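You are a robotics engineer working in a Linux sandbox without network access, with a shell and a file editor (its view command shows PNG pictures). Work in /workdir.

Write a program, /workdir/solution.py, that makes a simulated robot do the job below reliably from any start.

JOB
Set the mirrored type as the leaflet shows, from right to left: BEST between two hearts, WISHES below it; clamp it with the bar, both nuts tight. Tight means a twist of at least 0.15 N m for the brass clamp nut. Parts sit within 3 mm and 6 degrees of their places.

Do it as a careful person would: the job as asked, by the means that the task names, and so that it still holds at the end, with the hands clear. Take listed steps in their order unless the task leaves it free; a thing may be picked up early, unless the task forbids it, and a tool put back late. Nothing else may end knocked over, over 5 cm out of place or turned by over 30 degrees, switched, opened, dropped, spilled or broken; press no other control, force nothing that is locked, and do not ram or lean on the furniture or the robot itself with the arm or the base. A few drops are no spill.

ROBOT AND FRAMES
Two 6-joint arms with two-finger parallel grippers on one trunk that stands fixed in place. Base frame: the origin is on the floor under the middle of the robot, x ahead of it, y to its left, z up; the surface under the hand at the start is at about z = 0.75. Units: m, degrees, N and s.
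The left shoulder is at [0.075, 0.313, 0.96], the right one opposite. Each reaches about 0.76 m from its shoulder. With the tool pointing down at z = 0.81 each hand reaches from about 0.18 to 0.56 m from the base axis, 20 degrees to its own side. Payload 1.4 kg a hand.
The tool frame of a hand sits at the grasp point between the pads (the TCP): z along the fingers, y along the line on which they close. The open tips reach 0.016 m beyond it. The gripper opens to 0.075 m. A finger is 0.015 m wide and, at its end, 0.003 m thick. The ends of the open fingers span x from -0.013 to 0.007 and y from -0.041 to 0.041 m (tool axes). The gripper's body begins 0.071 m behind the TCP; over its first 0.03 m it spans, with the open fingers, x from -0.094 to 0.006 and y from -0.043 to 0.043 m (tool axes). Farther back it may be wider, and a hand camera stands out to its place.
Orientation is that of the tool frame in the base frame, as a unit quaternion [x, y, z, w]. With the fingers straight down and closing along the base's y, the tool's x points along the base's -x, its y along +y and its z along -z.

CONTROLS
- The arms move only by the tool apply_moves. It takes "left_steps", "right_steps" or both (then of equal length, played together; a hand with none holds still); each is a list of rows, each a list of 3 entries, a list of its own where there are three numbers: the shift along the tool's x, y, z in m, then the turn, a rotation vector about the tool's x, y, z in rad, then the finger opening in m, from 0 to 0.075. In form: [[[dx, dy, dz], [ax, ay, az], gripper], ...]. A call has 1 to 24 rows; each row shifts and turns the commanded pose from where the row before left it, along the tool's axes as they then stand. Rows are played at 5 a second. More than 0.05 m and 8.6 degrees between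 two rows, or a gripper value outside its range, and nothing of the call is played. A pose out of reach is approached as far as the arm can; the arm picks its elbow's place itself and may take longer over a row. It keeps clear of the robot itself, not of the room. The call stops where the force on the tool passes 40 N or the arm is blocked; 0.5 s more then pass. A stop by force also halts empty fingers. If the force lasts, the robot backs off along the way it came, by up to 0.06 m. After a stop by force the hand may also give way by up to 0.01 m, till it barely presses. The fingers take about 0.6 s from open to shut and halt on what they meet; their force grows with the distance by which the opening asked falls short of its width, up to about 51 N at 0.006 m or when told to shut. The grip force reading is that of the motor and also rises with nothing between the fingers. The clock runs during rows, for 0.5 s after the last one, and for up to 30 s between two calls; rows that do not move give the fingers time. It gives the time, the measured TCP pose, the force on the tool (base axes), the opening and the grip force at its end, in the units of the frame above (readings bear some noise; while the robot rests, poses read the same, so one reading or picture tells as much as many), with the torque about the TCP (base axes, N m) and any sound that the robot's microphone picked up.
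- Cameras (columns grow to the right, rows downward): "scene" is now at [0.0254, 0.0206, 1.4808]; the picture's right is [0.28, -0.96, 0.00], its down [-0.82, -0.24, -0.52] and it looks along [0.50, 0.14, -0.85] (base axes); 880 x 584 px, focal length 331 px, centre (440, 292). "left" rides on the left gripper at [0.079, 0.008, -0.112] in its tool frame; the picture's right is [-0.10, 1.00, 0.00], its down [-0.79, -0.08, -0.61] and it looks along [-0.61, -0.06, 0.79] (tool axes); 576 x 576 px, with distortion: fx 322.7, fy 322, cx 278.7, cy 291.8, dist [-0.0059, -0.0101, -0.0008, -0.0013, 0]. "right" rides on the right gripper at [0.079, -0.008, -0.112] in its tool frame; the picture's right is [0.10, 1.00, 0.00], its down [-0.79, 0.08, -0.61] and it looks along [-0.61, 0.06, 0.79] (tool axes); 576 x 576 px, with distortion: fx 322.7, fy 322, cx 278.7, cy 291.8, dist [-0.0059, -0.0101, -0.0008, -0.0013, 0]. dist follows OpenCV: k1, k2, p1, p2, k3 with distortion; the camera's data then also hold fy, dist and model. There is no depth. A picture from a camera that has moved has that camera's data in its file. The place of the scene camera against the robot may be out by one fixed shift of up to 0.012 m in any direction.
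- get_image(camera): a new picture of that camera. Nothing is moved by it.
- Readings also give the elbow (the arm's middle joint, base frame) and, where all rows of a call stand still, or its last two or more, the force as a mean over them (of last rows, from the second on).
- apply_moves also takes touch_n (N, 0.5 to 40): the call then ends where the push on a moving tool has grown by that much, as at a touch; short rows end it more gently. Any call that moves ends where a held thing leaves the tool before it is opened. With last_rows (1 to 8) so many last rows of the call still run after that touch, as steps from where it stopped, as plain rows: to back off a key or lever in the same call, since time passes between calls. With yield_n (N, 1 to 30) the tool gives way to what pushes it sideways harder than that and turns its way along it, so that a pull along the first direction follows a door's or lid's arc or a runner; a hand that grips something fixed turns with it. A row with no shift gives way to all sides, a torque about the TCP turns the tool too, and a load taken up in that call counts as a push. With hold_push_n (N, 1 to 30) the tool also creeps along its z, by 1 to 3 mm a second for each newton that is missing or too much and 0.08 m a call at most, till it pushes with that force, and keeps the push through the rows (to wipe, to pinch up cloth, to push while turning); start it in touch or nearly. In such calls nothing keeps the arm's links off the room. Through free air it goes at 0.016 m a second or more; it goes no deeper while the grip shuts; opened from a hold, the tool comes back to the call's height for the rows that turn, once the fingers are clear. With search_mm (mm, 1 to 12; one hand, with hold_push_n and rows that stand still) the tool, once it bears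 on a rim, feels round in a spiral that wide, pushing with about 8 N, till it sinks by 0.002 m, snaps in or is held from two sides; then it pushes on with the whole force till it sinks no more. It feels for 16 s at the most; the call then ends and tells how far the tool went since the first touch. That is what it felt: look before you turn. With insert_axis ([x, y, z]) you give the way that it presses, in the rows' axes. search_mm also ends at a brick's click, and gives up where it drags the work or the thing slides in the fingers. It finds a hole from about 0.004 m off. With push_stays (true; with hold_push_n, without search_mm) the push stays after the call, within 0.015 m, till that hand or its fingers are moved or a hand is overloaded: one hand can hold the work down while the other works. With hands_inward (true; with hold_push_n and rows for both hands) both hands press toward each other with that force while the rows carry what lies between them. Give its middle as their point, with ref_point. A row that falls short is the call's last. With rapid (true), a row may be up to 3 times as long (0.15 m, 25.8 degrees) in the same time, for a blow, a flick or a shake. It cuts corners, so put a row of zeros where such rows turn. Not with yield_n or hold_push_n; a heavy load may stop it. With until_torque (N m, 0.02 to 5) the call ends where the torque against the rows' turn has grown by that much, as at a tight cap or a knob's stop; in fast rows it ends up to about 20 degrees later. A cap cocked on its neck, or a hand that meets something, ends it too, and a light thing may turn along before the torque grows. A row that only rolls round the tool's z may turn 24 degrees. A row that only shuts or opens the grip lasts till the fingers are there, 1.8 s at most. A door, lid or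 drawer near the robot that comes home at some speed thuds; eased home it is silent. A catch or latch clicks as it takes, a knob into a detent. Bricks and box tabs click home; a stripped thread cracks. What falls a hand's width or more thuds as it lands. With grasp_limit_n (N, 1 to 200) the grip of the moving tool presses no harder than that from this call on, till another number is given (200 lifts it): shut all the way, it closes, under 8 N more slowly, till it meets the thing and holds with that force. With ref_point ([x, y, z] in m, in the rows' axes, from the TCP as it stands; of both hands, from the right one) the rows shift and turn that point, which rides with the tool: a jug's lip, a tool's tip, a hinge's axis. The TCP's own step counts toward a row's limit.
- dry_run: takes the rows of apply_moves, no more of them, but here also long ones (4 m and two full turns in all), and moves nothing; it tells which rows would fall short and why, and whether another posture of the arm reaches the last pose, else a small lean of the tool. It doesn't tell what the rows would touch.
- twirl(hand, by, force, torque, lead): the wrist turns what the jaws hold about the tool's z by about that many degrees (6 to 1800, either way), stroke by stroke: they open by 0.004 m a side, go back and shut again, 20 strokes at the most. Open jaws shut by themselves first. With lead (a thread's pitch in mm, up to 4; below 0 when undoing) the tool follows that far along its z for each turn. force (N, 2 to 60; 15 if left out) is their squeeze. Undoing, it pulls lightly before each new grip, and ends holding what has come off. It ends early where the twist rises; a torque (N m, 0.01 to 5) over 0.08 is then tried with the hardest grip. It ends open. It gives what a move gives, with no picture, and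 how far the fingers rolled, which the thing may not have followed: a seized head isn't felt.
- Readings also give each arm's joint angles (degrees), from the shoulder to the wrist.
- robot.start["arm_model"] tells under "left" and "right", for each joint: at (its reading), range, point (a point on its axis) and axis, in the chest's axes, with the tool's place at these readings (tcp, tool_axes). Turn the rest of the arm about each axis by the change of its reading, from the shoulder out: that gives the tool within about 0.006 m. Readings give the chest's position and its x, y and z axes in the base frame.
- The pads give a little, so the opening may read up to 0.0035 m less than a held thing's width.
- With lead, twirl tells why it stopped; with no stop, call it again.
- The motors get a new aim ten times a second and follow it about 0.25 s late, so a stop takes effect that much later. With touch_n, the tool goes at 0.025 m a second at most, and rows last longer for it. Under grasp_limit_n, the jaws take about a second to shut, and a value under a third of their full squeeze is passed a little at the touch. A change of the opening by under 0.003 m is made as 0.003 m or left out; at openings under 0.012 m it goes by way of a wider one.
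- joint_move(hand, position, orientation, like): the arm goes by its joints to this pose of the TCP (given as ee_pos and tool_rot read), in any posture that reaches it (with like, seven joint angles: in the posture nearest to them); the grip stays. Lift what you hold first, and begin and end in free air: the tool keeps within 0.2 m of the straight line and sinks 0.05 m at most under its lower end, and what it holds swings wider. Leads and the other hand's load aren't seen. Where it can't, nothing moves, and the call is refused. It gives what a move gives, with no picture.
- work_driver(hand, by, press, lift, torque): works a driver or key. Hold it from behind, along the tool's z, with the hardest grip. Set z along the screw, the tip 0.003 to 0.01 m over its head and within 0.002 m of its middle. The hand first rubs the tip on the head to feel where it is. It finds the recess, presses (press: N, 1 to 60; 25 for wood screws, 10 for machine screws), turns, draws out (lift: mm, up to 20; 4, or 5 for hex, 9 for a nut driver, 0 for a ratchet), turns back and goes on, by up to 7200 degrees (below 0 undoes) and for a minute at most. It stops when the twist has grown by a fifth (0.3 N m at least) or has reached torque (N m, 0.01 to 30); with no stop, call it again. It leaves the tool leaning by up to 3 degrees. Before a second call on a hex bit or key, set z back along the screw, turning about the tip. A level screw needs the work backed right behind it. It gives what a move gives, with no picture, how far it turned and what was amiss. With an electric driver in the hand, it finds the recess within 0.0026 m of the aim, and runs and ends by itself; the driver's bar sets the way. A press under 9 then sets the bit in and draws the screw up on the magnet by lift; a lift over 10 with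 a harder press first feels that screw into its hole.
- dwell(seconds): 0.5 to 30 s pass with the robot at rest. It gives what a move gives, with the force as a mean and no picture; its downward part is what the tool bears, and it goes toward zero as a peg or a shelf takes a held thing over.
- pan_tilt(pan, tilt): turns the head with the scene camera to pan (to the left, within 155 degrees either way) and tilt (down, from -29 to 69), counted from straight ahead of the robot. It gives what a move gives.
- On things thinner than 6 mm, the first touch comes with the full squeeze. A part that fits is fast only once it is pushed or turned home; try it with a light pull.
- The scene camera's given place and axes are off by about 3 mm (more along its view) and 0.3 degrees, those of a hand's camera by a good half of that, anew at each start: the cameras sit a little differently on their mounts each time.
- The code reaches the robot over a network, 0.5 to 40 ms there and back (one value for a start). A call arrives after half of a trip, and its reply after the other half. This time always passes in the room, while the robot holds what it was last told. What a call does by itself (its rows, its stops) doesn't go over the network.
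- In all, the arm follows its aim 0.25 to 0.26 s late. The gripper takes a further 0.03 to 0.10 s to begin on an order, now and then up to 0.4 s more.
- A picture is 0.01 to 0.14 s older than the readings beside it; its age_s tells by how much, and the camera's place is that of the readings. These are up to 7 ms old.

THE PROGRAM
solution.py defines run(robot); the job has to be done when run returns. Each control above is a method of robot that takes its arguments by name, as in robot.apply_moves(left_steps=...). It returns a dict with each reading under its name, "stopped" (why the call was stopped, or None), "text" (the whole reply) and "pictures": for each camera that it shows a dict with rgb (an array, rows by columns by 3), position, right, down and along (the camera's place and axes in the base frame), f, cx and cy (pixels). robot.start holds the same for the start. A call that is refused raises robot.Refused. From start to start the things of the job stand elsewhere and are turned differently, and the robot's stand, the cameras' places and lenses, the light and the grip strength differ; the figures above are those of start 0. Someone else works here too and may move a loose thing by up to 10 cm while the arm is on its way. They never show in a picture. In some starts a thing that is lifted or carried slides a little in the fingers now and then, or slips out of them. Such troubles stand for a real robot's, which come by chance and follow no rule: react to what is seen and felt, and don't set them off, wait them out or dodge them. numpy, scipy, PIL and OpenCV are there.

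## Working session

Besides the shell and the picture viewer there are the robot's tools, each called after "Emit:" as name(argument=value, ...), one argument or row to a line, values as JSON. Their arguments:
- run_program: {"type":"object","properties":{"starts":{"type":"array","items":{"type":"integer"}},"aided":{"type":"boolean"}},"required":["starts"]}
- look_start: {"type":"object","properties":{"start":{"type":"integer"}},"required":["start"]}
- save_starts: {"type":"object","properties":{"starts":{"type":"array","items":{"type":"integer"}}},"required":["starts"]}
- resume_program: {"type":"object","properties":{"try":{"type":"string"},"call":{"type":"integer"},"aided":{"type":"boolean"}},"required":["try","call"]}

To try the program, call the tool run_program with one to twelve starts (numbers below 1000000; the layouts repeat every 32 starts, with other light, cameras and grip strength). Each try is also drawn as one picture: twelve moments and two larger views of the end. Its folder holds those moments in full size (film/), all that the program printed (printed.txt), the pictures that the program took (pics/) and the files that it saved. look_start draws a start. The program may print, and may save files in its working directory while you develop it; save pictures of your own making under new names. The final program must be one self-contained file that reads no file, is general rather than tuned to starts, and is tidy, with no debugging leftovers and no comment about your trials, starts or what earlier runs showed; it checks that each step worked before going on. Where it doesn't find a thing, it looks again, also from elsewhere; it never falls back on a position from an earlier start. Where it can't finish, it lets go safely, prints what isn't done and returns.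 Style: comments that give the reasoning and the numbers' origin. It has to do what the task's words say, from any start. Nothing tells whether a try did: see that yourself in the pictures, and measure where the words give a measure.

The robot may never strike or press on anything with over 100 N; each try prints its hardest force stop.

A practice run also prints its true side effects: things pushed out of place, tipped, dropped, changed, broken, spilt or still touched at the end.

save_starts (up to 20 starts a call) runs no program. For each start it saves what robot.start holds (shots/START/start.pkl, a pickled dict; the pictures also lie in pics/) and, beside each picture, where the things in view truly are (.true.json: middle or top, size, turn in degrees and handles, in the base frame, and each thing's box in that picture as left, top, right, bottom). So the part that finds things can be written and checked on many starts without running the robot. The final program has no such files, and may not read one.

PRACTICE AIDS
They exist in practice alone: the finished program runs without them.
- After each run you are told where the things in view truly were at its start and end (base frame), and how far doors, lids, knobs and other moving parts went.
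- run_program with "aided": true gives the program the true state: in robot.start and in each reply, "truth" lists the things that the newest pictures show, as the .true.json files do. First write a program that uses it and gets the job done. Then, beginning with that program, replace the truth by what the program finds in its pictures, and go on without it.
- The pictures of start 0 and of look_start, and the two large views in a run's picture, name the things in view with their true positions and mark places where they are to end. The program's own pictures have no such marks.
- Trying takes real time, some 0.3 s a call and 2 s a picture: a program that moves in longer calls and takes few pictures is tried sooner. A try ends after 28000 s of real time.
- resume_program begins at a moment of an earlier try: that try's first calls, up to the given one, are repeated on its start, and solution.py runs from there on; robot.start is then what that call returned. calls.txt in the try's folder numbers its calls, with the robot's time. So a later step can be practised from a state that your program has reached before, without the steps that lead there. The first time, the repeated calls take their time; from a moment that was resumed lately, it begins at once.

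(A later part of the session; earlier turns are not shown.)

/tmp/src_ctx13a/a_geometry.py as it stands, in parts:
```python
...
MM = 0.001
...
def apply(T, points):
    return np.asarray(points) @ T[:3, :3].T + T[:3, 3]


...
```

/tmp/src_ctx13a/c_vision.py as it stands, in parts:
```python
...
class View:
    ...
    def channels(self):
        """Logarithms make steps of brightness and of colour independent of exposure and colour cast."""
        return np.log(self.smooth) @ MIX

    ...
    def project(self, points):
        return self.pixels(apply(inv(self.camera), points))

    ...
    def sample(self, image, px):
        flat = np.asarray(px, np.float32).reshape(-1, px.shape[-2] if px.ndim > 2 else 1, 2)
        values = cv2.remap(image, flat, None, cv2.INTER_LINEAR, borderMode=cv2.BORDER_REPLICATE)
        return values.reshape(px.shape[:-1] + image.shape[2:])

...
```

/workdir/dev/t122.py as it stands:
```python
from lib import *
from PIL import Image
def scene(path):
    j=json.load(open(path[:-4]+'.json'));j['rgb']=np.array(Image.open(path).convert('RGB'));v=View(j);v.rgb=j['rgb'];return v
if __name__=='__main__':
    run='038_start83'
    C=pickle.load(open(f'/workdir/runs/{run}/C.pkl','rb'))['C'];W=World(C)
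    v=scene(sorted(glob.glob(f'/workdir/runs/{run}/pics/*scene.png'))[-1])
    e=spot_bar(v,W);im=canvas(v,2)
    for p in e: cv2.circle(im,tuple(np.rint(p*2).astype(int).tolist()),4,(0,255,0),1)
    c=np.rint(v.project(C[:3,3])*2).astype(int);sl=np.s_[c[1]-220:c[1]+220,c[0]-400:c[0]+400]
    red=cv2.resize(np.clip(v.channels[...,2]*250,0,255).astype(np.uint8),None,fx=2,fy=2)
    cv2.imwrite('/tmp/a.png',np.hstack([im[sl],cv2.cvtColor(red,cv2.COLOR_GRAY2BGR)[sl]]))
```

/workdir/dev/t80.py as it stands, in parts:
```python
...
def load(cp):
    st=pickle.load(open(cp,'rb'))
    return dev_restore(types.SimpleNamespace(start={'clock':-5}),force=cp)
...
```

```bash
cd /workdir && cat src/g_hand.py
```

```text
# ---------------------------------------------------------------- one arm with its hand and camera

OPEN = 0.075
ROW_SHIFT, ROW_TURN = 0.045, 8.0      # a little under what a row may hold
CALL_ROWS = 24
BODY_ROW = 385                        # from here down a hand's camera shows the gripper's body
TRAVEL_MARGIN = 0.012                 # a moving arm lags and cuts corners by about a centimetre
FIRST_JOINT_LAG = np.radians(0.12)    # how far it stops short, from its readings
JOINT_SPRINGS = np.array([80, 80, 80, 10, 10, 10.0])      # N m a radian: force readings over the joints' lag
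# dry_run refuses poses in which the hand's outermost points come nearer to the chest than this.
CHEST_FRONT, CHEST_HALF = 0.14, 0.40
BULK = np.array([(104, 0, -128), (92, 0, -105), (-94, 45, -55), (-94, -45, -55), (-44, 45, -130), (-44, -45, -130),
                 (-80, 0, -195), (-8, 0, -195)]) * MM


def nudge(x):
    return pose(rotation(x[3:6]), x[:3])


def hide_hand(view, gap, levels=((17, 0, -12), (-12, -22, -36, -62))):
    for side, part in itertools.product((-1, 1), levels):
        view.hide(apply(view.tool, finger_points(gap, side, part)), 4)


class Hand:
    """Takes and gives true poses. The readings differ from these by the joints' offsets and a
    shift of the arm's base, which are fitted to pictures of the chase."""

    # Expected sizes: offsets of the six joints, the base's shift and turn, the camera's on its mount.
    ERROR_SIGMA = np.concatenate([np.radians([0.8, 0.8, 0.8, 4, 4, 4]), loose(15, 0.7), loose(1.2, 0.2)])

    def __init__(self, robot, name):
        self.robot, self.name = robot, name
        self.side = 1.0 if name == "left" else -1.0
        self.reply = robot.start
        self.command = read_pose(robot.start, name)
        self.blank = View(robot.start["pictures"][name], BODY_ROW)      # for its lens and what the hand hides
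        self.blank.tool = self.command
        hide_hand(self.blank, OPEN)
        self.mount = inv(self.command) @ self.blank.given
        self.errors = np.zeros(18)
        self.samples = []
        self.gap = OPEN
        self.margin = 0.05
        self.bias = np.zeros(6)       # shift and turn of the command that bring the tool to its aim
        self.part = self.grip = None  # what the hand holds, and the tool's pose in that part's frame
        self.width = 0.0              # of that part between the fingers
        self.felt = False             # whether its range from the camera is known by touch
        self.failures = []            # tool poses at which it has failed to take a part
        self.parking, self.parked = pose(tool_down(-20 * self.side), [0.27, 0.44 * self.side, 0.93]), False

    # ---- true poses and readings

    def base(self, errors):
        origin = pose(pos=ARM_BASE[self.name])
        return origin @ nudge(errors[6:12]) @ inv(origin)

    def true_pose(self, q, errors=None):
        errors = self.errors if errors is None else errors
        return self.base(errors) @ forward(self.name, q + errors[:6])

    def joints(self, T):
        """The readings that put the tool at true poses (..., 4, 4), and the room to the arm's limits."""
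        q, room = inverse(self.name, inv(self.base(self.errors)) @ T)
        q = q - self.errors[:6]
        return q, np.minimum(room, np.degrees(np.minimum(q - JOINT_LOW, JOINT_HIGH - q).min(-1)))

    def room(self, T):
        """Also to the robot's own body, for which 3 mm count as a degree, and to the end of the real
        arm's reach, which the readings don't show. The errors cancel within 2 mm straight ahead of the
        shoulder, so what is left of them there is the shift of the head camera's frame."""
        points = BULK @ np.swapaxes(T[..., :3, :3], -1, -2) + T[..., None, :3, 3]
        ahead = np.maximum(points[..., 0] - CHEST_FRONT, np.abs(points[..., 1]) - CHEST_HALF).min(-1)
        middle = pose(tool_down(0), ARM_BASE[self.name] + [0.39, 0, -0.11])
        shift = (self.true_pose(inverse(self.name, middle)[0]) - middle) * [0, 0, 0, 1]
        return np.min([self.joints(T)[1], inverse(self.name, T - shift)[1], ahead / (3 * MM)], 0)

    @property
    def q(self):
        return inverse(self.name, read_pose(self.reply, self.name))[0]

    @property
    def pose(self):
        return self.true_pose(self.q)

    @property
    def aim(self):
        """The true pose that is commanded."""
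        return self.true_pose(inverse(self.name, self.command)[0])

    @property
    def camera_in_tool(self):
        return self.mount @ nudge(self.errors[12:])

    @property
    def opening(self):
        return self.reply[self.name + "_finger_gap"]

    @property
    def holding(self):
        return self.part is not None and abs(self.opening - self.width) < 5 * MM

    def look(self):
        view = View(self.robot.get_image(camera=self.name)["pictures"][self.name], BODY_ROW)
        view.q = inverse(self.name, view.given @ inv(self.mount))[0]
        view.tool = self.true_pose(view.q)
        view.camera = view.tool @ self.camera_in_tool
        hide_hand(view, self.opening)
        return view

    def learn(self, view, seen, chase):
        """Refits the errors, given that the chase showed at the pose seen in this view."""
        self.samples.append((view.q, inv(view.camera) @ seen))

        def misses(errors):
            mount, out = self.mount @ nudge(errors[12:]), []
            for q, local in self.samples:
                off = inv(chase) @ self.true_pose(q, errors) @ mount @ local
                # The joints' play leaves about 1 mm and 0.25 degrees that no fixed error explains.
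                out.append(np.concatenate([off[:3, 3] / MM, cv2.Rodrigues(off[:3, :3])[0].ravel() / np.radians(0.25)]))
            return np.array(out)

        for _ in range(3):
            miss = misses(self.errors)
            jacobian = np.stack([(misses(self.errors + 1e-5 * d) - miss).ravel() / 1e-5 for d in np.eye(18)], 1)
            weight = np.repeat(1 / (1 + (miss ** 2).mean(1) / 4), 6) if len(miss) > 3 else np.ones(miss.size)
            self.errors = self.errors - np.linalg.solve(
                (jacobian.T * weight) @ jacobian + np.diag(self.ERROR_SIGMA ** -2),
                (jacobian.T * weight) @ miss.ravel() + self.errors / self.ERROR_SIGMA ** 2)

    # ---- moving

    def line(self, start, end, shift=ROW_SHIFT, turn=ROW_TURN):
        """The joints' readings along a straight way, one set a row."""
        count = int(max(1, np.ceil(distance(start, end) / shift), np.ceil(angle(start, end) / turn)))
        return list(self.joints(np.array([between(start, end, (k + 1) / count) for k in range(count)]))[0])

    def swing(self, a, b):
        """Rows in which each joint turns evenly from readings a to b, which never leaves the reach."""
        poses = [forward(self.name, a + (b - a) * k / 8) for k in range(9)]
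        steps = list(zip(poses, poses[1:]))
        count = max(8 * max(max(distance(*s) / ROW_SHIFT, angle(*s) / ROW_TURN) for s in steps),
                    np.degrees(np.abs(b - a)[:4]).max() / ROW_TURN)
        count = int(np.ceil(count - 1e-3))
        return [a + (b - a) * (k + 1) / count for k in range(count)]

    def play(self, path, gap=None):
        """Plays joint readings as rows; a plain number among them is a row that only sets the opening.
        A stop is a failure."""
        self.gap, self.parked = self.gap if gap is None else gap, False
        steps, last = [], self.command
        for item in path if len(path) else [self.gap]:
            if np.isscalar(item):
                self.gap = item
                steps.append((None, item))
                continue
            T = forward(self.name, item)
            count = int(max(1, np.ceil(distance(last, T) / 0.049), np.ceil(angle(last, T) / 8.4)))
            steps += [(between(last, T, (k + 1) / count), self.gap) for k in range(count)]
            last = T
        for first in range(0, len(steps), CALL_ROWS):
            rows, command = [], self.command
            for T, opening in steps[first:first + CALL_ROWS]:
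                # Rows are rounded here, so that the command that is kept is the one that is played.
                step = np.eye(4) if T is None else inv(command) @ T
                shift, turn = step[:3, 3].round(4), rotvec(step[:3, :3]).round(3)
                rows.append([shift.tolist(), turn.tolist(), float(opening)])
                command = command @ pose(rotation(turn), shift)
            self.reply = self.robot.apply_moves(**{self.name + "_steps": rows})
            self.command = command
            why = self.reply["stopped"]
            if why or "out of reach" in self.reply["text"]:
                dbg('   STOP', why, self.reply[self.name + '_ft_torque'], '' if why else self.reply['text'][250:700])
                self.resync()
                # A wrist that lags under a twist is reported as out of reach, too; then it still arrives.
                if not why and distance(command, self.command) < 0.015 and angle(command, self.command) < 5:
                    continue
                # A part that has just been let go may still be reported as leaving the fingers.
                if why and "left the tool" in why and self.part is None and self.gap > 0:
                    ahead = [q for q in path if not np.isscalar(q)]
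                    return self.play(ahead[np.argmin([np.abs(q - self.q).max() for q in ahead]):] if ahead else [])
                raise Failure(f"the {self.name} hand was stopped: {why or 'a pose was out of its reach'}")

    def resync(self):
        """After a stop of either arm the robot's command isn't known; this sets it to where the tool is."""
        self.command = read_pose(self.reply, self.name)
        try:
            self.reply = self.robot.joint_move(hand=self.name, position=list(self.reply[self.name + "_ee_pos"]),
                                               orientation=list(self.reply[self.name + "_tool_rot"]),
                                               like=list(self.reply[self.name + "_joint angles"]))
        except self.robot.Refused:
            pass

    def go(self, T, gap=None, shift=ROW_SHIFT):
        self.play(self.line(self.aim, T, shift), gap)

    def biased(self, T):
        return pose(rotation(self.bias[3:]) @ T[:3, :3], T[:3, 3] + self.bias[:3])

    def steer(self, T, gap=None, shift=0.01, by_way_of=()):
        """Goes to T in free air and learns the bias of the command. Weight and friction leave the
        tool up to a centimetre off, by much the same in steps of one direction. Returns how far
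        over T the tool has come to rest."""
        stops = [self.aim] + [self.biased(stop) for stop in (*by_way_of, T)]
        path = [q for a, b in zip(stops, stops[1:]) for q in self.line(a, b, shift)]
        if by_way_of:
            path.insert(0, gap)
        else:      # the first joint hardly moves on the way down, so it is led by its friction's angle
            path[-1][0] += FIRST_JOINT_LAG * np.tanh((self.joints(T)[0][0] - self.q[0]) / np.radians(0.1))
        self.play(path, gap)
        now = self.pose
        self.bias = self.bias + 0.7 * np.concatenate([T[:3, 3] - now[:3, 3], rotvec(T[:3, :3] @ now[:3, :3].T)])
        return now[2, 3] - T[2, 3]

    def bearing(self, T, point, force):
        """The command with which the tool stays at T while it presses with this force at this point."""
        q = self.joints(self.biased(T))[0]
        frames = joint_frames(self.name, q + self.errors[:6])
        torques = [(frame[:3, :3] @ axis) @ np.cross(point - frame[:3, 3], force) for frame, axis in zip(frames, JOINT_AXES)]
        return q + torques / JOINT_SPRINGS

    def raised(self, T, by, ahead):
        """Higher up and farther ahead, but drawn in toward the shoulder as far as the reach asks for."""
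        inward = unit((ARM_BASE[self.name] - T[:3, 3]) * [1, 1, 0])
        ahead = np.clip(ahead - T[0, 3], 0, 0.1)
        options = np.array([shifted(T, by * (EZ + pull * inward) + ahead * EX) for pull in (0.0, 0.2, 0.5, 1.0)])
        return options[np.argmax(np.minimum(self.room(options), 8))]

    def route(self, T, world, gap):
        """The lowest way to T that keeps the margin, or else the one that comes nearest to it."""
        start, best = self.aim, (-np.inf, None)
        carried = None if self.part is None else apply(inv(self.grip), self.part.hull)
        low = min(start[2, 3], T[2, 3])
        for rise, ahead in itertools.product((0.0, 0.025, 0.05, 0.08, 0.12), (0.0, 0.36)):
            ends = [self.raised(end, max(0.0, rise - 0.7 * (end[2, 3] - low)), ahead) for end in (start, T)]
            stops = self.joints(np.array([start] + ends + [T]))[0]
            fine = np.concatenate([np.linspace(a, b, 2 + int(np.degrees(np.abs(b - a) * [3, 3, 3, 2, 2, 1]).max() / 5))
                                   for a, b in zip(stops, stops[1:])])
            tools = np.array([self.true_pose(q) for q in fine])
            spare = world.clearance(tools, gap, carried=carried, limit=self.margin + 0.01)
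            # Near its ends the way can't have more room than the ends themselves.
            steps = [np.linalg.norm(tools[:, :3, 3] - end[:3, 3], axis=1) for end in (start, T)]
            wanted = np.minimum(self.margin, np.minimum(spare[0] + 0.2 * steps[0], spare[-1] + 0.2 * steps[1]) - 2 * MM)
            room = self.room(np.concatenate([tools, ends]))
            merit = min(0.0, (spare - wanted).min(), (room.min() - min(4, room[0] - 0.5, self.room(T) - 0.5)) * MM)
            if merit > best[0]:
                best = merit, [q for a, b in zip(stops, stops[1:]) for q in self.swing(a, b)]
            if best[0] == 0:
                break
        if best[0] < -0.6 * self.margin:
            raise Failure(f"there is no free way for the {self.name} hand")
        return best[1]

    def travel(self, T, world, gap=None):
        wide = self.opening if self.part is not None else max(self.gap, self.gap if gap is None else gap)
        self.bias = np.zeros(6)
        self.play(self.route(T, world, wide), gap)

    def park(self, world):
        if not self.parked:
            self.travel(self.parking, world)
            self.parked = True

    def viewpoint(self, target, R, away, lead=25.0):
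        """The tool pose at which the camera sees the target from that far, lead degrees off the
        fingers' line; about 25 puts it in the free part of the picture, above the fingertips."""
        sight = R @ np.array([-np.sin(np.radians(lead)), 0.0, np.cos(np.radians(lead))])
        return pose(R, target - away * sight - R @ self.mount[:3, 3])
```

```bash
cd /workdir && cat src/k_plan.py src/l_handle.py
```

```text
# ---------------------------------------------------------------- choosing grips and stopovers
# A part that lies on its side, points the wrong way or is on the wrong arm's side can't go home in
# one grip. It is then put down on the free desk in front of the board and taken anew.

HOVER = 0.045          # from here a grip is looked at; it clears a block of 30 mm
GRIP_STEP = 10         # degrees between the grips round one closing line
TIP = 17 * MM          # from the TCP to the fingertips
SLACK = 12 * MM        # how much wider than a part the fingers come down


def upward(tools):
    """The steepest way up that keeps a part between the open fingers."""
    closing = tools[..., :3, 1]
    return unit(EZ - closing * closing[..., 2:])


def lifted(tools, by):
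    tools = tools.copy()
    tools[..., :3, 3] += by * upward(tools)
    return tools


def finger_room(tools, gap, boxes):
    """The distance between the fingers' ends, taken closely, and the boxes."""
    fingers = np.concatenate([finger_points(gap, side, range(17, -14, -3)) for side in (-1, 1)])
    return gaps(fingers @ np.swapaxes(tools[..., :3, :3], -1, -2) + tools[..., None, :3, 3], boxes, 0.01).min(-1)


class Grips:
    """All grips on one kind of part: tool poses in its frame by jaw, turn and variant."""

    def __init__(self, kind):
        jaws = [jaw._replace(closing=sign * jaw.closing) for sign in (1, -1) for jaw in kind.jaws]
        variants = list(itertools.product(enumerate(kind.depths), kind.asides, kind.tips))
        self.usual = len(kind.asides) * len(kind.tips)      # the second depth, square and in the middle
        self.tools = np.zeros((len(jaws), 360 // GRIP_STEP, len(variants), 4, 4))
        self.costs = np.zeros(self.tools.shape[:3])
        self.widths, self.leans = np.array([jaw.width * MM for jaw in jaws]), np.array([jaw.lean for jaw in jaws])
        for j, jaw in enumerate(jaws):
            for k in range(self.tools.shape[1]):
                approach = about(jaw.closing, k * GRIP_STEP) @ (-EZ if jaw.closing[2] == 0 else EX)
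                T = pose(np.stack([np.cross(jaw.closing, approach), jaw.closing, approach], 1), jaw.middle * MM)
                self.tools[j, k] = [pose(about(EY, tip)) @ T @ pose(pos=[aside * MM, 0, depth * MM - TIP])
                                    for (_, depth), aside, tip in variants]
            # The fingers must not meet the part anywhere but on those faces, as on a block's foot.
            clear = finger_room(self.tools[j], self.widths[j] + (6 + 0.1 * max(kind.tips)) * MM, kind.shape) > 2.8 * MM
            self.costs[j] = np.where(clear & [abs(aside) <= jaw.aside for _, aside, _ in variants], jaw.cost, np.inf)
        self.costs += [0.12 * rank ** 1.5 + 0.02 * abs(aside) + 0.3 * (abs(aside) > 6) + 0.03 * abs(tip) for (rank, _), aside, tip in variants]
        # As they shut, tipped fingers turn the part their way by about 2 degrees; friction keeps the rest.
        self.held = np.array([pose(about(EY, -np.clip(tip / 2, -2, 2))) for _, _, tip in variants]) @ self.tools


GRIPS = {kind: Grips(kind) for kind in (Block, Nut, Bar)}


def strain(hand, tools, lean=52, rise=HOVER):
    """The cost of reaching these tool poses from that far above; one more grip would cost 1."""
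    cost = np.full(tools.shape[:-2], np.inf)
    steep = tools[..., 2, 2] < -np.cos(np.radians(lean))
    room = np.minimum(hand.room(tools[steep]), hand.room(lifted(tools[steep], rise)) + 3)
    cost[steep] = np.where(room > 6, 0.8 * np.clip((22 - room) / 16, 0, 1) ** 2 + 0.4 * (1 + tools[steep][:, 2, 2]), np.inf)
    return cost


def obliqueness(hand, tools):
    """The sine of the angle between the vertical and the camera's sight to the fingertips. A picture
    tells a held part's range only to 2 mm, and this share of that goes sideways."""
    return np.sqrt(1 - (tools[..., 2, :3] @ unit(hand.mount[:3, 3] - TIP * EZ)) ** 2)


def crowding(world, tools, gap, part):
    """The cost of what stands near these tool poses and the way down to them."""
    spare = np.min([world.clearance(lifted(tools, by), gap, [part], limit=0.012) for by in (0, 0.012, 0.026, HOVER)], 0)
    return np.where(spare > 0, 0.6 * np.clip(1 - spare / (4 * MM), 0, 1) ** 2, np.inf)


def grip_costs(hands, world, part, T, slack=SLACK, besides=0.0, rise=HOVER):
    """For the part at pose T, by hand, jaw, turn and variant, on top of the costs besides."""
    grips = GRIPS[type(part)]
    tools = T @ grips.tools
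    costs = np.array([strain(hand, tools, rise=rise) for hand in hands]) + grips.costs + besides
    for j, width in enumerate(grips.widths):
        open_to = np.isfinite(costs[:, j]).any(0)
        if open_to.any():
            costs[:, j, open_to] += crowding(world, tools[j, open_to], width + slack, part)
    return costs


def stopovers(world, part, count=10):
    """Poses in which the part could be put down, at the freest spots, and what each costs."""
    spots = desk_grid(world.chase, (-0.18, -0.12), (-0.27, 0.27))
    others = np.array([other.pose[:2, 3] for other in world.parts if other is not part] + [[0, 0]])
    length = [0, 0.12 if isinstance(part, Bar) else 0]
    near = np.linalg.norm(np.maximum(np.abs(spots[:, None, :2] - others) - length, 0), axis=2).min(1)
    crowd = np.where(near > 0.045, np.clip((0.11 - near) / 0.06, 0, 1) ** 2, np.inf)
    order = crowd + np.abs(spots[:, 1] - world.chase[1, 3])
    poses, costs = [], []
    for _ in range(count):
        best = order.argmin()
        order = order + 0.3 * np.exp(-(np.linalg.norm(spots - spots[best], axis=1) / 0.04) ** 2)
        if isinstance(part, Nut):
            turns = [(about(EX, flip), 0.0) for flip in (0, 180)]
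            turns += [(about(EZ, yaw) @ about(EX, 90), 0.3) for yaw in range(0, 360, 30)]      # halfway in turning it over
        elif isinstance(part, Bar):
            turns = [(world.chase[:3, :3] @ about(EZ, yaw), 0.0) for yaw in (0, 180)]
        else:
            stances = [(np.eye(3), 0.0)] + [(about(axis, sign * tilt), 0.3) for axis, tilt in ((EX, 90), (EY, 100.4)) for sign in (1, -1)]
            turns = [(about(EZ, yaw) @ stance, cost) for stance, cost in stances for yaw in range(0, 360, 30)]
        poses += [resting(part, R, spots[best] - R @ part.middle, DESK_Z) for R, _ in turns]
        costs += [crowd[best] + cost for _, cost in turns]
    return np.array(poses), np.array(costs)


class Move:
    """One grip. The fingers come down at approach, wider than the part by slack, and hold it at grip.
    The part goes home if stopover is None, else it is let go at release to lie there."""

    def __init__(self, cost, hand, approach, grip, width, slack=SLACK, stopover=None, release=None):
        self.cost, self.hand, self.approach, self.grip, self.width, self.slack = cost, hand, approach, grip, width, slack
        self.stopover, self.release = stopover, release


def taking_costs(hands, world, part):
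    """Of each grip on the part as it lies, and the slack for it. In a narrow gap the fingers come down
    with half of that. Where a hand has failed before, another grip is preferred."""
    wide, narrow = (grip_costs(hands, world, part, part.pose, SLACK / share) + share for share in (1, 2))
    costs, tools = np.minimum(wide, narrow), part.pose @ GRIPS[type(part)].tools
    for h, hand in enumerate(hands):
        for T in hand.failures:
            alike = np.exp(4 * ((tools[..., :3, :3] * T[:3, :3]).sum((-1, -2)) - 3))      # a third at 30 degrees
            costs[h] += 0.5 * alike * (np.linalg.norm(tools[..., :3, 3] - T[:3, 3], axis=-1) < 0.025)
    return costs, np.where(narrow < wide, SLACK / 2, SLACK)


def plan(hands, world, part, homing, direct=True):
    """The first move of the cheapest sequence; homing gives the cost of going home with each grip.
    Only a block whose letter is known may go home from another stance than upright."""
    grips = GRIPS[type(part)]
    # Once a nut is in the hand, any of its jaws may be counted as any other.
    alike = np.eye(len(grips.widths), dtype=bool) | isinstance(part, Nut)
    places, place_costs = stopovers(world, part)
    upright = np.abs(places[:, 2, 2]) > 0.99
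    # At a stopover only the reach and the desk are weighed at first, for one variant of each grip.
    tools = places[:, None, None] @ grips.tools[:, :, grips.usual]
    points, keep = gripper_points(0.035)
    above = np.array([(T[..., 2, :3] @ points[::3].T - keep[::3]).min(-1) + T[..., 2, 3] > DESK_Z - 2 * MM for T in tools])
    there = np.array([np.where(above, strain(hand, tools), np.inf) for hand in hands], np.float32)
    # Letting go with a lean is like holding the part by a neighbouring turn of the same jaw.
    steps = np.arange(-4, 5)
    limits = np.where(upright[:, None], grips.leans, np.minimum(grips.leans, GRIP_STEP))[..., None]
    leaning = np.array([np.roll(there, -step, -1) + place_costs[:, None, None]
                        + np.where(abs(step) * GRIP_STEP <= limits, 0.5 * (step * GRIP_STEP / (limits + 1)) ** 2, np.inf)
                        for step in steps], np.float32)
    putting, there = leaning.min(0), there + grips.costs.min(-1) + 1
    remaining = np.where(upright | (part.glyph is not None), (there + homing.min(-1)[:, None]).min((0, 2, 3)), np.inf)
    for _ in range(3):
        onward = (putting + remaining[:, None, None]).min(1)
        onward = np.stack([onward[:, same].min(1) for same in alike], 1)
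        remaining = np.minimum(remaining, (there + onward[:, None]).min((0, 2, 3)))

    taking, slack = taking_costs(hands, world, part)
    costs = taking + homing + (0 if direct and part.ready else np.inf)
    h, j, k, v = np.unravel_index(costs.argmin(), costs.shape)
    best = Move(costs.min(), hands[h], grips.tools[j, k, v], grips.held[j, k, v], grips.widths[j], slack[h, j, k, v])
    bounds = taking + onward[..., None]
    for h, j, k, v in zip(*np.unravel_index(np.argsort(bounds, None)[:80], bounds.shape)):
        if bounds[h, j, k, v] >= best.cost - 0.05:
            break
        ahead = np.where(alike[j], leaning[:, h, :, :, k] + remaining[:, None], np.inf)
        grip, square_on = grips.held[j, k, v], grips.tools[j, k, grips.usual, :3, :3]
        s, p, i = np.unravel_index(np.argsort(ahead, None)[:16], ahead.shape)
        lying, releases = (np.array([resting(part, T[:3, :3] @ square_on.T, spot, DESK_Z) for T, spot in zip(ends, places[p, :3, 3])])
                           for ends in (tools[p, i, k], tools[p, i, (k + steps[s]) % tools.shape[2]]))
        ends = lifted(releases @ grip, part.drop)
        costs = taking[h, j, k, v] + ahead[s, p, i] + crowding(world, ends, grips.widths[j] + SLACK, part)
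        costs[hands[h].room(ends) < 4] = np.inf
        if costs.min() < best.cost:
            best = Move(costs.min(), hands[h], grips.tools[j, k, v], grip, grips.widths[j], slack[h, j, k, v],
                        lying[costs.argmin()], releases[costs.argmin()])
    return best
# ---------------------------------------------------------------- taking and putting down

HELD_MERIT = 0.5      # the support from which a held part counts as seen; most have 0.6 to 0.8


class Changed(Failure):
    """A part isn't where or what it was thought to be, so the plan is made anew."""


class Lost(Failure):
    """A part has to be looked for anew."""

    def __init__(self, part, why="isn't where it should be"):
        super().__init__(f"the {part.name} {why}")
        self.part = part


def check_place(view, world, part, reach=0.014):
    """Finds the part anew in a close view. Returns the support."""
    trace(view)
    moves = np.column_stack([square(reach, 1 * MM), np.zeros(len(square(reach, 1 * MM)))])
    poses = np.array([pose(about(EZ, turn) @ part.pose[:3, :3], part.pose[:3, 3]) for turn in range(-15, 16, 5)])
    scores = sweep([view], type(part), poses, moves) - 0.04 * np.linalg.norm(moves, axis=1) / reach
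    starts = [part.pose] + [shifted(poses[k], moves[scores[k].argmax()]) for k in np.argsort(-scores.max(1))[:3]]
    if isinstance(part, Bar):      # its long edges fit as well after it has been moved lengthwise
        starts.append(slid([view], part.pose, 110))
    trials = []
    for start in starts:
        trial = copy.copy(part)
        trial.pose = start
        # One view tells little about the range; the height is known better from what the part lies on.
        trials.append((refine(trial, [view], loose(3 - 2.2 * np.abs(start[2, :3]), 2 + 4 * np.abs(start[2, :3]))), trial))
    merit, trial = max(trials, key=lambda t: t[0])
    if merit > 0.5:
        part.pose, part.glyph, part.evidence, part.merit = settled(trial, world), trial.glyph, trial.evidence, merit
        if isinstance(part, Nut):
            read_face(part, view)
    return merit


def descend(hand, T, gap=None, heights=(0.025, 0.012, 0.0)):
    for height in heights:
        hand.steer(lifted(T, height), gap)


def take(move, world, part):
    hand, before, glyph = move.hand, part.pose, part.glyph
    hand.failures.append(before @ move.approach)      # till it has worked
    hand.travel(lifted(before @ move.approach, HOVER), world, min(OPEN, move.width + 0.035))
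    part.screens = world.type_boxes
    if check_place(hand.look(), world, part) < 0.5:
        raise Lost(part)
    if isinstance(part, Nut):      # keep the grip's heading, whatever the turn of the fitted frame
        spins = np.array([part.pose @ pose(about(EZ, turn)) for turn in range(0, 360, 3)])
        part.pose = spins[np.argmin([angle(spin, before) for spin in spins])]
    T = part.pose @ move.approach
    spare = world.clearance(np.array([T, lifted(T, 0.015)]), move.width + move.slack, [part]).min()
    if (part.glyph != glyph or angle(before, part.pose) > 12 or distance(before, part.pose) > 0.02
            or hand.room(T) < 4 or spare < -1.5 * MM):
        if part.glyph != glyph or angle(before, part.pose) > 12:      # the grip wasn't at fault
            hand.failures.pop()
        raise Changed(f"the {part.name} lies otherwise than it seemed")
    descend(hand, T, move.width + move.slack)
    if distance(hand.pose, T) > 3 * MM:
        hand.steer(T)
    off = inv(T) @ hand.pose
    dbg('   reached', off[:3, 3] * 1000)
    if distance(hand.pose, T) > 4 * MM:      # the fingers have come down on something
        raise Lost(part)
    hand.play([0.0] * 3)
    if isinstance(part, Block) and move.width + 2.5 * MM < hand.opening < 2 * FOOT_HALF * MM:
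        # They have caught its foot. The joints' friction eats about half of this rise.
        hand.play([move.width + SLACK] * 2 + hand.line(hand.aim, lifted(hand.aim, 7 * MM), 0.003))
        off = inv(T) @ hand.pose
        dbg('   foot; again', off[:3, 3] * 1000)
        hand.play([0.0] * 3)
    if not -4 * MM < hand.opening - move.width < 2.5 * MM:
        dbg('   opening', hand.opening)
        let_go(hand, max(move.width, hand.opening))
        raise Lost(part)
    # The fingers centre the part and turn it toward their faces; the rest stays as it was reached.
    hand.grip = move.grip @ pose(rotation(rotvec(off[:3, :3]) * EY), off[:3, 3] * [1, 0, 1])
    hand.part, hand.width, hand.felt, part.screens = part, move.width, False, ()
    world.parts.remove(part)
    hand.failures.pop()
    hand.go(lifted(hand.aim, HOVER), shift=0.02)
    check_held(hand, hand.look(), world)


def check_held(hand, view, world):
    """Fits the grip to the view, and returns the support. Between the flat pads a part may slide by
    some millimetres, but it keeps its turn, which one picture tells far worse than the taking did."""
    part, grip = copy.copy(hand.part), hand.grip
    if not hand.holding:
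        raise Failure(f"the {part.name} has slipped out of the {hand.name} hand")
    view = copy.copy(view)
    view.free, view.nearness = np.ones_like(view.free), None
    trace(view)
    half = hand.width / MM / 2
    fingers = placed(view.tool, [box((-60, side * (half + 0.3), -60), (6.5, side * (half + 9), 16)) for side in (-1, 1)])
    part.pose, part.screens = view.tool @ inv(grip), fingers + world.type_boxes
    eye = apply(inv(part.pose), view.camera[:3, 3])
    across = unit(np.cross(grip[:3, 1], eye - apply(grip, 0.01 * EZ)))
    axes = np.stack([across, grip[:3, 1], np.cross(across, grip[:3, 1])], 1)      # the last one toward the camera
    edges = part.edges(eye)
    if len(edges) < 25:
        return 0.0
    moves = square(9, 0.4)
    moves = moves[np.abs(moves[:, 1]) < 3]
    places = apply(part.pose, moves @ axes[:, :2].T * MM)
    shifts = np.rint(view.project(places) - view.project(part.pose[:3, 3])).astype(int)
    scores = nearness(view, apply(part.pose, edges[:, :3]), edges[:, 3:6] @ part.pose[:3, :3].T, shifts).mean(0) / 255
    part.pose = pose(part.pose[:3, :3], places[np.argmax(scores - np.abs(moves) @ [0.004, 0.01])])
    sigma = loose((1, 1, 0.01 if hand.felt else 2), (0.01, 0.01, part.swivel))
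    part.pose = fit_pose([view], part.edges, part.pose, sigma, (3, 2, 2), axes=axes)[0]
    merit = support(part, [view])
    if merit > HELD_MERIT:
        hand.grip = inv(part.pose) @ view.tool
    return merit


def feel_range(hand, over):
    """A part that lands so many mm too high has slid in the fingers along the camera's sight, which
    a picture hardly shows. Landings scatter by 0.7 mm."""
    if abs(over) > 1.5:
        sight = unit(TIP * EZ - hand.mount[:3, 3])
        hand.grip, hand.felt = hand.grip @ pose(pos=-sight * np.clip(over / max(-hand.pose[2, :3] @ sight, 0.4), -5, 8) * MM), True
        dbg('   felt', over)


def let_go(hand, width, slack=SLACK):
    """Takes the load off the arm, opens and rises."""
    hand.go(hand.biased(hand.pose))
    hand.play([], width + slack)
    if hand.opening > hand.gap + 0.8 * MM:      # they overshoot as they open, and have come back onto a block's foot
        hand.play([], hand.opening + 4 * MM)
    hand.part = None
    hand.go(lifted(hand.aim, HOVER), shift=0.015)


def set_aside(hand, world):
    """A move that puts what the hand holds down on the desk in any stance."""
    places, costs = stopovers(world, hand.part)
    if isinstance(hand.part, Nut):      # in any turn about its axis
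        places = (places[:, None] @ [pose(about(EZ, turn)) for turn in range(0, 360, 15)]).reshape(-1, 4, 4)
        costs = np.repeat(costs, 24)
    # Failing all that, it is put down just as it is held, and may tumble.
    R = (hand.pose @ inv(hand.grip))[:3, :3]
    tumbles = [resting(hand.part, R, apply(T, hand.part.middle) - R @ hand.part.middle, DESK_Z) for T in places]
    places, costs = np.concatenate([places, tumbles]), np.append(costs, costs + 5)
    tools = places @ hand.grip
    costs = costs + strain(hand, tools)
    near = np.isfinite(costs)
    if near.any():      # where the fingers stick out under the part, they come down on the desk before it does
        costs[near] += np.min([0.3 * height + crowding(world, lifted(tools[near], height * MM), hand.width + SLACK, hand.part)
                               for height in (3, 8, 14)], 0)
    if not np.isfinite(costs.min()):
        raise Failure(f"there is no place to put the {hand.part.name} down")
    return Move(costs.min(), hand, hand.grip, hand.grip, hand.width, SLACK, places[costs.argmin()], places[costs.argmin()])


def put_down(move, world):
    hand, part = move.hand, move.hand.part
    hand.travel(lifted(move.release @ hand.grip, HOVER), world)
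    check_held(hand, hand.look(), world)
    T = move.release @ hand.grip
    descend(hand, T, heights=(0.025, 0.012, 0.003 + part.drop))
    hand.play([hand.bearing(T, T[:3, 3], -push * EZ) for push in (0, 1.5, 2.5)])
    part.pose = move.stopover
    world.parts.append(part)
    let_go(hand, move.width)
    hand.play([], min(OPEN, move.width + 0.035))
    if check_place(hand.look(), world, part) < 0.5:
        raise Lost(part)
```

```bash
cd /workdir && cat src/o_nuts.py; cat dev/devlog.py
```

```text
# ---------------------------------------------------------------- the nuts
# A hand that points straight down hardly reaches the studs, so it may lean, and it turns the nut in
# strokes round the stud's axis rather than round its own. Heights are those of a nut's middle.

NUT_START = STUD_HEIGHT + 5      # mm; it lies on the stud's tip
NUT_CAUGHT = 20.8                # the tip has centred it, and it lies on the thread's first turn
NUT_SEAT = BAR_SEAT + 8 + 5      # it lies on the bar
PITCH = 1.0                      # mm a turn
NUT_WIDTH = 24 * MM
TIGHT = 0.28                     # N m as read; 0.15 are asked for, and friction adds 0.05 to 0.1
JAW_STEP = 15                    # degrees between a nut's jaws


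def on_stud(side, height, yaw=0.0, aside=(0, 0)):
    """A nut's pose in the chase's frame; aside is in mm and turns with it."""
    return pose(about(EZ, yaw), [0, side * STUD_Y, height * MM]) @ pose(pos=np.array([*aside, 0]) * MM)


def strokes(costs):
    """From costs by hand and heading, those of clockwise strokes by length (1 to 10 steps), hand and first heading."""
    worst = np.maximum.accumulate([np.roll(costs, step, 1) for step in range(11)])[1:]
    return worst + (3.0 / np.arange(1, 11)).reshape(-1, *[1] * costs.ndim)


def arc(start, end):
    """The turns of a stroke's rows, the first being that of its beginning."""
    return np.linspace(start, end, int(abs(end - start) / 7.6) + 2)


def starting_costs(hands, world, nut, side):
    """Of each grip for putting the nut on the stud and giving it a first stroke."""
    T = world.chase @ on_stud(side, NUT_CAUGHT)
    costs = grip_costs(hands, world, nut, T) + 1.5 * obliqueness(hands[0], T @ GRIPS[Nut].tools) ** 2
    return strokes(costs).min((0, 2), keepdims=True)[0] + 0 * GRIPS[Nut].widths[:, None, None]


def start_nut(hand, world, side):
    """Puts the nut over the stud and gives it a first stroke."""
    nut = hand.part
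    hand.grip = pose(about(EZ, -heading(hand.grip[:3, 0]))) @ hand.grip      # the nut's x now points to the camera
    tools = np.array([world.chase @ on_stud(side, NUT_CAUGHT, yaw) @ hand.grip for yaw in range(0, 360, JAW_STEP)])
    costs = strokes((strain(hand, tools) + crowding(world, tools, hand.width + SLACK, nut))[None])[:, 0]
    if not np.isfinite(costs.min()):
        raise Failure("there is no room to put the nut on")
    steps, first = np.unravel_index(costs.argmin(), costs.shape)
    first, length = first * JAW_STEP, (steps + 1) * JAW_STEP
    dbg('   first stroke', first, length, costs.min())

    def tool(height, turn, aside=(0, 0)):
        return world.seen @ on_stud(side, height, first - turn, aside) @ hand.grip

    def pressing(push, *where):
        return hand.bearing(tool(*where), apply(world.seen, [0, side * STUD_Y, STUD_HEIGHT * MM]), -push * EZ)

    def place(T):
        return (inv(world.seen @ on_stud(side, 0, first)) @ T @ inv(hand.grip))[:3, 3] / MM

    def note_(tag):
        rel = inv(world.seen) @ hand.pose @ inv(hand.grip)
        dbg('   ' + tag, (rel[:3, 3] - [0, side * STUD_Y, 0]) * 1000, rel[:3, 2], '%.1f' % heading(rel[:3, 0]), hand.opening, hand.reply[hand.name + '_ft_torque'], truth(hand, 'nut'), hand.reply.get('sound'))

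    hand.travel(tool(NUT_START + 25, 0), world)
    missed = []
    for _ in range(14):
        aside = next_aim(missed)
        for height in (16, 9):
            hand.steer(tool(NUT_START + height, 0, aside))
        view = hand.look()
        dbg('   held', check_held(hand, view, world))
        see_chase(view, world, hand)
        hand.steer(tool(NUT_START + 3, 0, aside))
        note_('hover')
        hand.play([pressing(push, NUT_START + height, 0, aside) for height, push in ((1, 0), (-1, 0), (-2, 1), (-3, 2), (-3, 2.5))])
        note_('land')
        landing = hand.pose
        try:
            hand.play([pressing(2.5, NUT_START - 3, turn, aside) for turn in arc(0, length)[1:]])
            note_('forth')
            # A nut that has taken the thread doesn't follow a light pull. The joints' friction eats 5 to 11 mm
            # of that, so it is longer where the nut seems to have stayed on the tip.
            turned, pull = hand.pose, 13 * MM if place(hand.pose)[2] < NUT_CAUGHT + 1.4 else 20 * MM
            hand.go(hand.biased(shifted(turned, pull * EZ)), shift=0.005)
        except Failure:
            let_go(hand, hand.width)      # it may be on its thread by now, and must not be pulled at
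            raise
        note_('pull')
        if hand.pose[2, 3] < turned[2, 3] + 0.27 * pull:
            break
        hand.play(hand.line(hand.aim, hand.biased(tool(NUT_START + 20, length)), 0.01)
                  + [hand.joints(hand.biased(tool(NUT_START + 25, turn)))[0] for turn in arc(length, 0)[1:]])
        if place(turned)[2] < NUT_CAUGHT - 2:
            hand.grip = nut.weigh(-8) @ hand.grip
            raise Failure("the nut slides over the thread, so it is upside down")
        if place(turned)[2] > NUT_CAUGHT + 1.4:
            feel_range(hand, place(landing)[2] - NUT_START)
        missed.append(place(landing)[:2])
        dbg('   aim', aside, missed[-1])
    else:
        raise Failure("the nut didn't go onto its stud")
    early = place(landing)[2] < (NUT_START + NUT_CAUGHT) / 2      # else it caught somewhere along the stroke
    nut.side, nut.height, nut.home = side, NUT_CAUGHT - PITCH * length / (360 if early else 720), True
    nut.pose = world.chase @ on_stud(side, nut.height)
    world.parts.append(nut)
    let_go(hand, hand.width)


def see_nut(views, world, side):
    """The nut that these views show on the stud, if any. It is home if it sits square on the thread."""
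    for view in views:
        trace(view)
    nuts = [Nut(world.seen @ on_stud(side, height)) for height in (NUT_SEAT, NUT_SEAT + 3, NUT_CAUGHT, NUT_START)]
    for nut in nuts:
        nut.screens = world.type_boxes
        nut.merit = refine(nut, views, loose(2, 3)) * (warmth(nut, views) > Nut.warmth)
    nut = max(nuts, key=lambda nut: nut.merit)
    # The height shows up to 1.5 mm too great, which would have the nut run into its seat unawares.
    nut.side, nut.height = side, (inv(world.seen) @ nut.pose)[2, 3] / MM - 1.5
    nut.home = nut.height < NUT_CAUGHT + 1.5 and nut.pose[2, 2] > np.cos(np.radians(10))
    dbg('   see nut', ['%.2f' % n.merit for n in nuts], '%.1f' % nut.height, nut.pose[2, :3], nut.home)
    return nut if nut.merit > 0.5 else None


def choose_strokes(hands, world, nut):
    """The hand, its grip at a stroke's beginning, and the stroke's length in degrees."""
    costs = strokes(grip_costs(hands, world, nut, world.chase @ on_stud(nut.side, NUT_CAUGHT)))
    if not np.isfinite(costs.min()):
        raise Failure("there is no room to turn the nut")
    steps, h, j, k, v = np.unravel_index(costs.argmin(), costs.shape)
    return hands[h], GRIPS[Nut].tools[j, k, v], (steps + 1) * JAW_STEP


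def turn_nut(hand, world, nut, grip, length, down_to):
    """Turns the nut till it is tight or, by the count of its turns, down to that height."""
    gap = NUT_WIDTH + SLACK + 2 * MM
    # Fingers that reach below the bar's top shut on the bar. Their lowest corner keeps 2.8 mm over it,
    # and a little more while the nut is high.
    lowest = BAR_SEAT + 8 + 2.8 - apply(grip, finger_points(0, 1, [TIP / MM]))[:, 2].min() / MM

    def tool(turn, lift=0.0):
        return world.seen @ on_stud(nut.side, max(lowest + nut.rise, nut.height - 2.5) + lift, -turn) @ grip

    def take_hold():
        for _ in range(5):
            above = hand.steer(tool(0))
            if above < -1.2 * MM:
                hand.steer(tool(0, 2), gap, by_way_of=[tool(0, 9)])
            elif above < 1.8 * MM:
                break
        hand.play([0.0])
        note_('shut %d %.1f' % (_, above * 1000))

    def check_hold():
        """The pads give by 1.1 to 2 mm on the nut, and by less than 0.5 mm with a finger on the bar."""
        given = NUT_WIDTH - hand.opening
        if not 0.5 * MM < given < 4 * MM:
            nut.rise += 1.0 if given < 4 * MM else 0.0
            let_go(hand, NUT_WIDTH)
            raise Lost(nut) if given > NUT_WIDTH / 2 else Failure("the fingers didn't close on the nut")

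    def note_(tag):
        rel = inv(world.seen) @ hand.pose @ inv(grip)
        dbg('   ' + tag, '%.1f' % -heading(rel[:3, 0]), rel[:3, 3] * 1000 - [0, nut.side * 108, 0], 'dq6 %.2f' % np.degrees(hand.q - inverse(hand.name, hand.command)[0])[5], 'M', hand.reply[hand.name + '_ft_torque'][2], hand.reply[hand.name + '_gripper_force'], hand.opening, [t for t in truth(hand, 'clamp') if abs(t[0][1] - 108 * nut.side) < 9 or abs(t[0][1]) < 9] if tag[0] != 's' else '', hand.reply.get('sound'))

    hand.travel(tool(0, 36), world, gap)
    hand.steer(tool(0, 22))
    see_chase(hand.look(), world, hand)
    for lift in (12, 2):
        hand.steer(tool(0, lift))
    for stroke in itertools.count():
        end, turn, loaded = min(length, (nut.height - down_to) / PITCH * 360), 0.0, 0
        # The seat is soft: the twist builds up over half a turn. There it is read every few degrees, and the
        # grip is taken anew before the fingers, which slip at 0.3 to 0.5 N m, have rolled off the rim.
        free = nut.height - PITCH * end / 360 > NUT_SEAT + 0.3
        take_hold()
        check_hold()
        while turn < end and loaded < 4 and nut.twist < TIGHT:
            turns = arc(turn, end if free else min(end, turn + (12 if max(nut.twists[-3:], default=0) > 0.17 else 30)))
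            hand.play([hand.joints(hand.biased(tool(ahead)))[0] for ahead in turns[1:]])
            check_hold()
            turn = turns[-1]
            nut.twists += (hand.reply[hand.name + "_ft_torque"][2],)
            loaded += nut.twists[-1] > 0.17
            note_('stroke %d %.2f' % (stroke, nut.height - PITCH * turn / 360))
        nut.height -= PITCH * turn / 360
        if nut.twist >= TIGHT or nut.height < down_to + 0.05 or stroke > 30:
            break
        # The joints' friction eats 5 mm of the way up, and as much of the way down.
        hand.steer(tool(0, 2), gap, by_way_of=[tool(back, 9) for back in arc(turn, 0)])
        if stroke % 5 == 4:
            see_chase(hand.look(), world, hand)
    hand.play([gap] + hand.line(hand.aim, lifted(hand.aim, HOVER), 0.015))
    note_('end')
import pickle, builtins
_LOG=[];_JOB=[]
_TXT=open('dev.txt','w',buffering=1)
def dbg(*a):
    with np.printoptions(precision=2,suppress=True,linewidth=200): print(*a,file=_TXT)
_look=Hand.look
_vinit=View.__init__;_RGB=[None]
def _vi(self,p,*a): _vinit(self,p,*a);_RGB[0]=np.asarray(p['rgb'])
View.__init__=_vi
def _logged_look(self,*a,**k):
    v=_look(self,*a,**k)
    v.index=len(_LOG)
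    rec=dict(hand=self.name,camera=v.camera.copy(),tool=v.tool.copy(),given=v.given,q=v.q,gap=self.opening,errors=self.errors.copy(),mount=self.mount,focal=v.focal,centre=v.centre,dist=v.dist,tag=getattr(self,'tag',''),clock=self.reply['clock'],truth=self.reply.get('truth'))
    if _JOB: rec['parts']=[(type(p).__name__,p.pose.copy(),p.glyph) for p in _JOB[0].world.parts]+([(type(self.part).__name__,v.tool@inv(self.grip),self.part.glyph)] if self.part is not None else [])
    if _JOB: rec['seen']=_JOB[0].world.seen
    rec['grip']=self.grip if self.part is not None else None;rec['width']=self.width
    _LOG.append(None)
    rec['png']=cv2.imencode('.png',_RGB[0][:400,:,::-1],[cv2.IMWRITE_PNG_COMPRESSION,1])[1]
    with open('views.pkl','ab') as f: pickle.dump(rec,f)
    rec.pop('png')
    return v
Hand.look=_logged_look
import os
def dev_job(robot):
    job=Job(robot);H,C=dev_setup(robot,{h.name:h for h in job.hands});job.world=World(C);_JOB.append(job)
    return job
def dev_setup(robot,H=None):
    """calibration cached per start"""
    key='/workdir/dev/cache/%s.pkl'%'_'.join('%.4f'%x for x in list(robot.start['pictures']['left']['position'])+list(robot.start['pictures']['scene']['position']))
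    H=H or {n:Hand(robot,n) for n in HANDS}
    for h in H.values(): h.play(h.swing(h.q,h.joints(h.parking)[0]));h.parked=True
    if os.path.exists(key):
        C,st=pickle.load(open(key,'rb'))
        for n in HANDS: H[n].errors,H[n].samples=st[n];H[n].margin=TRAVEL_MARGIN
    else:
        C=find_chase(robot)
        for h in H.values(): h.tag='calib'; calibrate(h,World(C)); h.park(World(C)); h.tag=''; dbg(h.name,len(h.samples),np.degrees(h.errors[:6]),h.errors[6:9]*1000,np.degrees(h.errors[9:12]),h.errors[12:15]*1000)
        pickle.dump((C,{n:(H[n].errors,H[n].samples) for n in HANDS}),open('cache_'+os.path.basename(key),'wb'))
    pickle.dump(dict(C=C),open('C.pkl','wb'))
    return H,C
_play=Hand.play
def _logged_play(self,*a,**k):
    r=_play(self,*a,**k)
    with open('moves.pkl','ab') as f: pickle.dump(dict(hand=self.name,q=self.q,cmd=inverse(self.name,self.command)[0],F=self.reply[self.name+'_ft_force'],M=self.reply[self.name+'_ft_torque'],stopped=self.reply["stopped"],tag=getattr(self,'tag',''),clock=self.reply['clock'],gap=self.opening),f)
    return r
Hand.play=_logged_play

CH=np.array([(.455,.04),(.505,.04),(.505,-.01),(.505,-.11),(.505,.09),(.455,.09),(.555,-.06)])
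def true_chase(C): return np.append(CH[np.argmin(np.linalg.norm(CH-C[:2,3],axis=1))],CHASE_Z)
def truth_of(hand,C,k,reach=.015):
    P=true_chase(C)+POCKETS[k]+[0,0,.009]
    tr=[t for t in hand.reply.get('truth') or [] if 'block' in t['name'] and 'centre' in t and np.linalg.norm(np.array(t['centre'])-P)<reach]
    return [(t['name'].split()[-3],((np.array(t['centre'])-P)*1000).round().astype(int).tolist(),t['tilt'],t['yaw']) for t in tr]
def note(hand,tag,chase,k):
    rel=inv(chase)@hand.pose@inv(hand.grip)
    tr=[t for t in truth_of(hand,chase,k,.04) if np.linalg.norm(np.array(t[1])-(rel[:3,3]-seat(k)[:3,3])*1000)<9]
    dbg('   '+tag.ljust(6),((apply(rel,CORNER)-POCKETS[k]-CORNER*[1,1,0])*1000).round(1),'rot',np.degrees(rotvec(rel[:3,:3])).round(1),*[('err',(np.array(t[1])-(rel[:3,3]-seat(k)[:3,3])*1000).round(1).tolist(),t[1:]) for t in tr])

import types
def truth(hand,word):
    c=true_chase(_JOB[0].world.chase)
    return [(((np.array(t['centre'])-c)*1000).round().astype(int).tolist(),t['tilt'],t['yaw']) for t in hand.reply.get('truth') or [] if word in t['name'] and 'centre' in t]

def checkpoint(job,name):
    st=dict(hands=[{k:v for k,v in h.__dict__.items() if k not in('robot','blank','part','reply')}|dict(part=None if h.part is None else (type(h.part).__name__,h.part.__dict__)) for h in job.hands],
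            parts=[(type(p).__name__,p.__dict__) for p in job.world.parts],searches=job.searches,name=name,C=job.world.chase,seen=job.world.seen,clock=max(h.reply['clock'] for h in job.hands),
            start={'pictures':{h.name:dict(f=h.blank.focal[0],fy=h.blank.focal[1],cx=h.blank.centre[0]+.5,cy=h.blank.centre[1]+.5,dist=h.blank.dist,right=h.blank.given[:3,0],down=h.blank.given[:3,1],along=h.blank.given[:3,2],position=h.blank.given[:3,3]) for h in job.hands},
                   **{h.name+'_ee_pos':h.blank.tool[:3,3] for h in job.hands},**{h.name+'_tool_rot':Rotation.from_matrix(h.blank.tool[:3,:3]).as_quat() for h in job.hands}})
    pickle.dump(st,open('cp_%s.pkl'%name,'wb'));dbg('CHECKPOINT',name,'t=%.1f'%st['clock'])
def dev_restore(robot,force=None):
    import glob
    best=None
    for f in sorted(glob.glob('/workdir/runs/*/cp_*.pkl')):
        st=pickle.load(open(f,'rb'))
        if abs(st['clock']-robot.start['clock'])<.3 and all(np.linalg.norm(h['command'][:3,3]-robot.start[h['name']+'_ee_pos'])<.02 for h in st['hands']): best=st;dbg('restored',f)
    st=pickle.load(open(force,'rb')) if force else best
    for p in st['start']['pictures'].values(): p.setdefault('rgb',np.zeros((576,576,3),np.uint8))
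    job=Job(types.SimpleNamespace(start=st['start']));job.robot=robot
    def mk(kind,d):
        p=globals()[kind](None);p.__dict__.update(d);return p
    W=job.world=World(st['C']);W.seen=st['seen'];W.parts=[mk(*p) for p in st['parts']]
    pickle.dump(dict(C=st['C']),open('C.pkl','wb'))
    for h,d in zip(job.hands,st['hands']):
        h.__dict__.update(d);h.robot=robot;h.reply=robot.start;h.part=None if d['part'] is None else mk(*d['part'])
        if not h.parked: job.busy=h
    job.searches=st.get('searches',1);job.stage=st.get('name')
    _JOB.append(job);return job
```

```bash
cd /workdir && ls runs/036_start83/pics | grep scene.png; ls runs/038_start83/pics | grep scene.png; ls runs/*/pics/*scene.png | wc -l; cat > dev/t123.py <<'E'
from t122 import *
def top(view,C,z=0):
    xs=np.arange(-250,201,2);ys=np.arange(-420,421,2)
    P=apply(C,np.stack(np.broadcast_arrays(xs[:,None],ys[None,:],z),-1)*MM)
    return view.sample(view.channels[...,2],view.project(P)),view.sample(view.smooth,view.project(P))
if __name__=='__main__':
    ims=[]
    for run,n in (('038_start83','1064'),('038_start83','880'),('036_start74',None),('036_start82',None)):
        C=pickle.load(open(f'/workdir/runs/{run}/C.pkl','rb'))['C']
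        fs=sorted(glob.glob(f'/workdir/runs/{run}/pics/*scene.png'),key=lambda f:int(os.path.basename(f).split('_')[0]))
        v=scene([f for f in fs if n is None or n in f][-1])
        r,c=top(v,C)
        ims.append(np.hstack([np.clip(c[::-1,::-1,::-1]-12,0,255).astype(np.uint8),cv2.cvtColor(np.clip(r[::-1,::-1]*250,0,255).astype(np.uint8),cv2.COLOR_GRAY2BGR)]))
    cv2.imwrite('/tmp/a.png',cv2.resize(np.vstack(ims),None,fx=1.4,fy=1.4))
E
cd dev && python3 t123.py
```

```text
000_scene.png
004_scene.png
050_scene.png
1041_scene.png
1088_scene.png
1135_scene.png
1182_scene.png
806_scene.png
853_scene.png
900_scene.png
947_scene.png
994_scene.png
1064_scene.png
791_scene.png
880_scene.png
49
```

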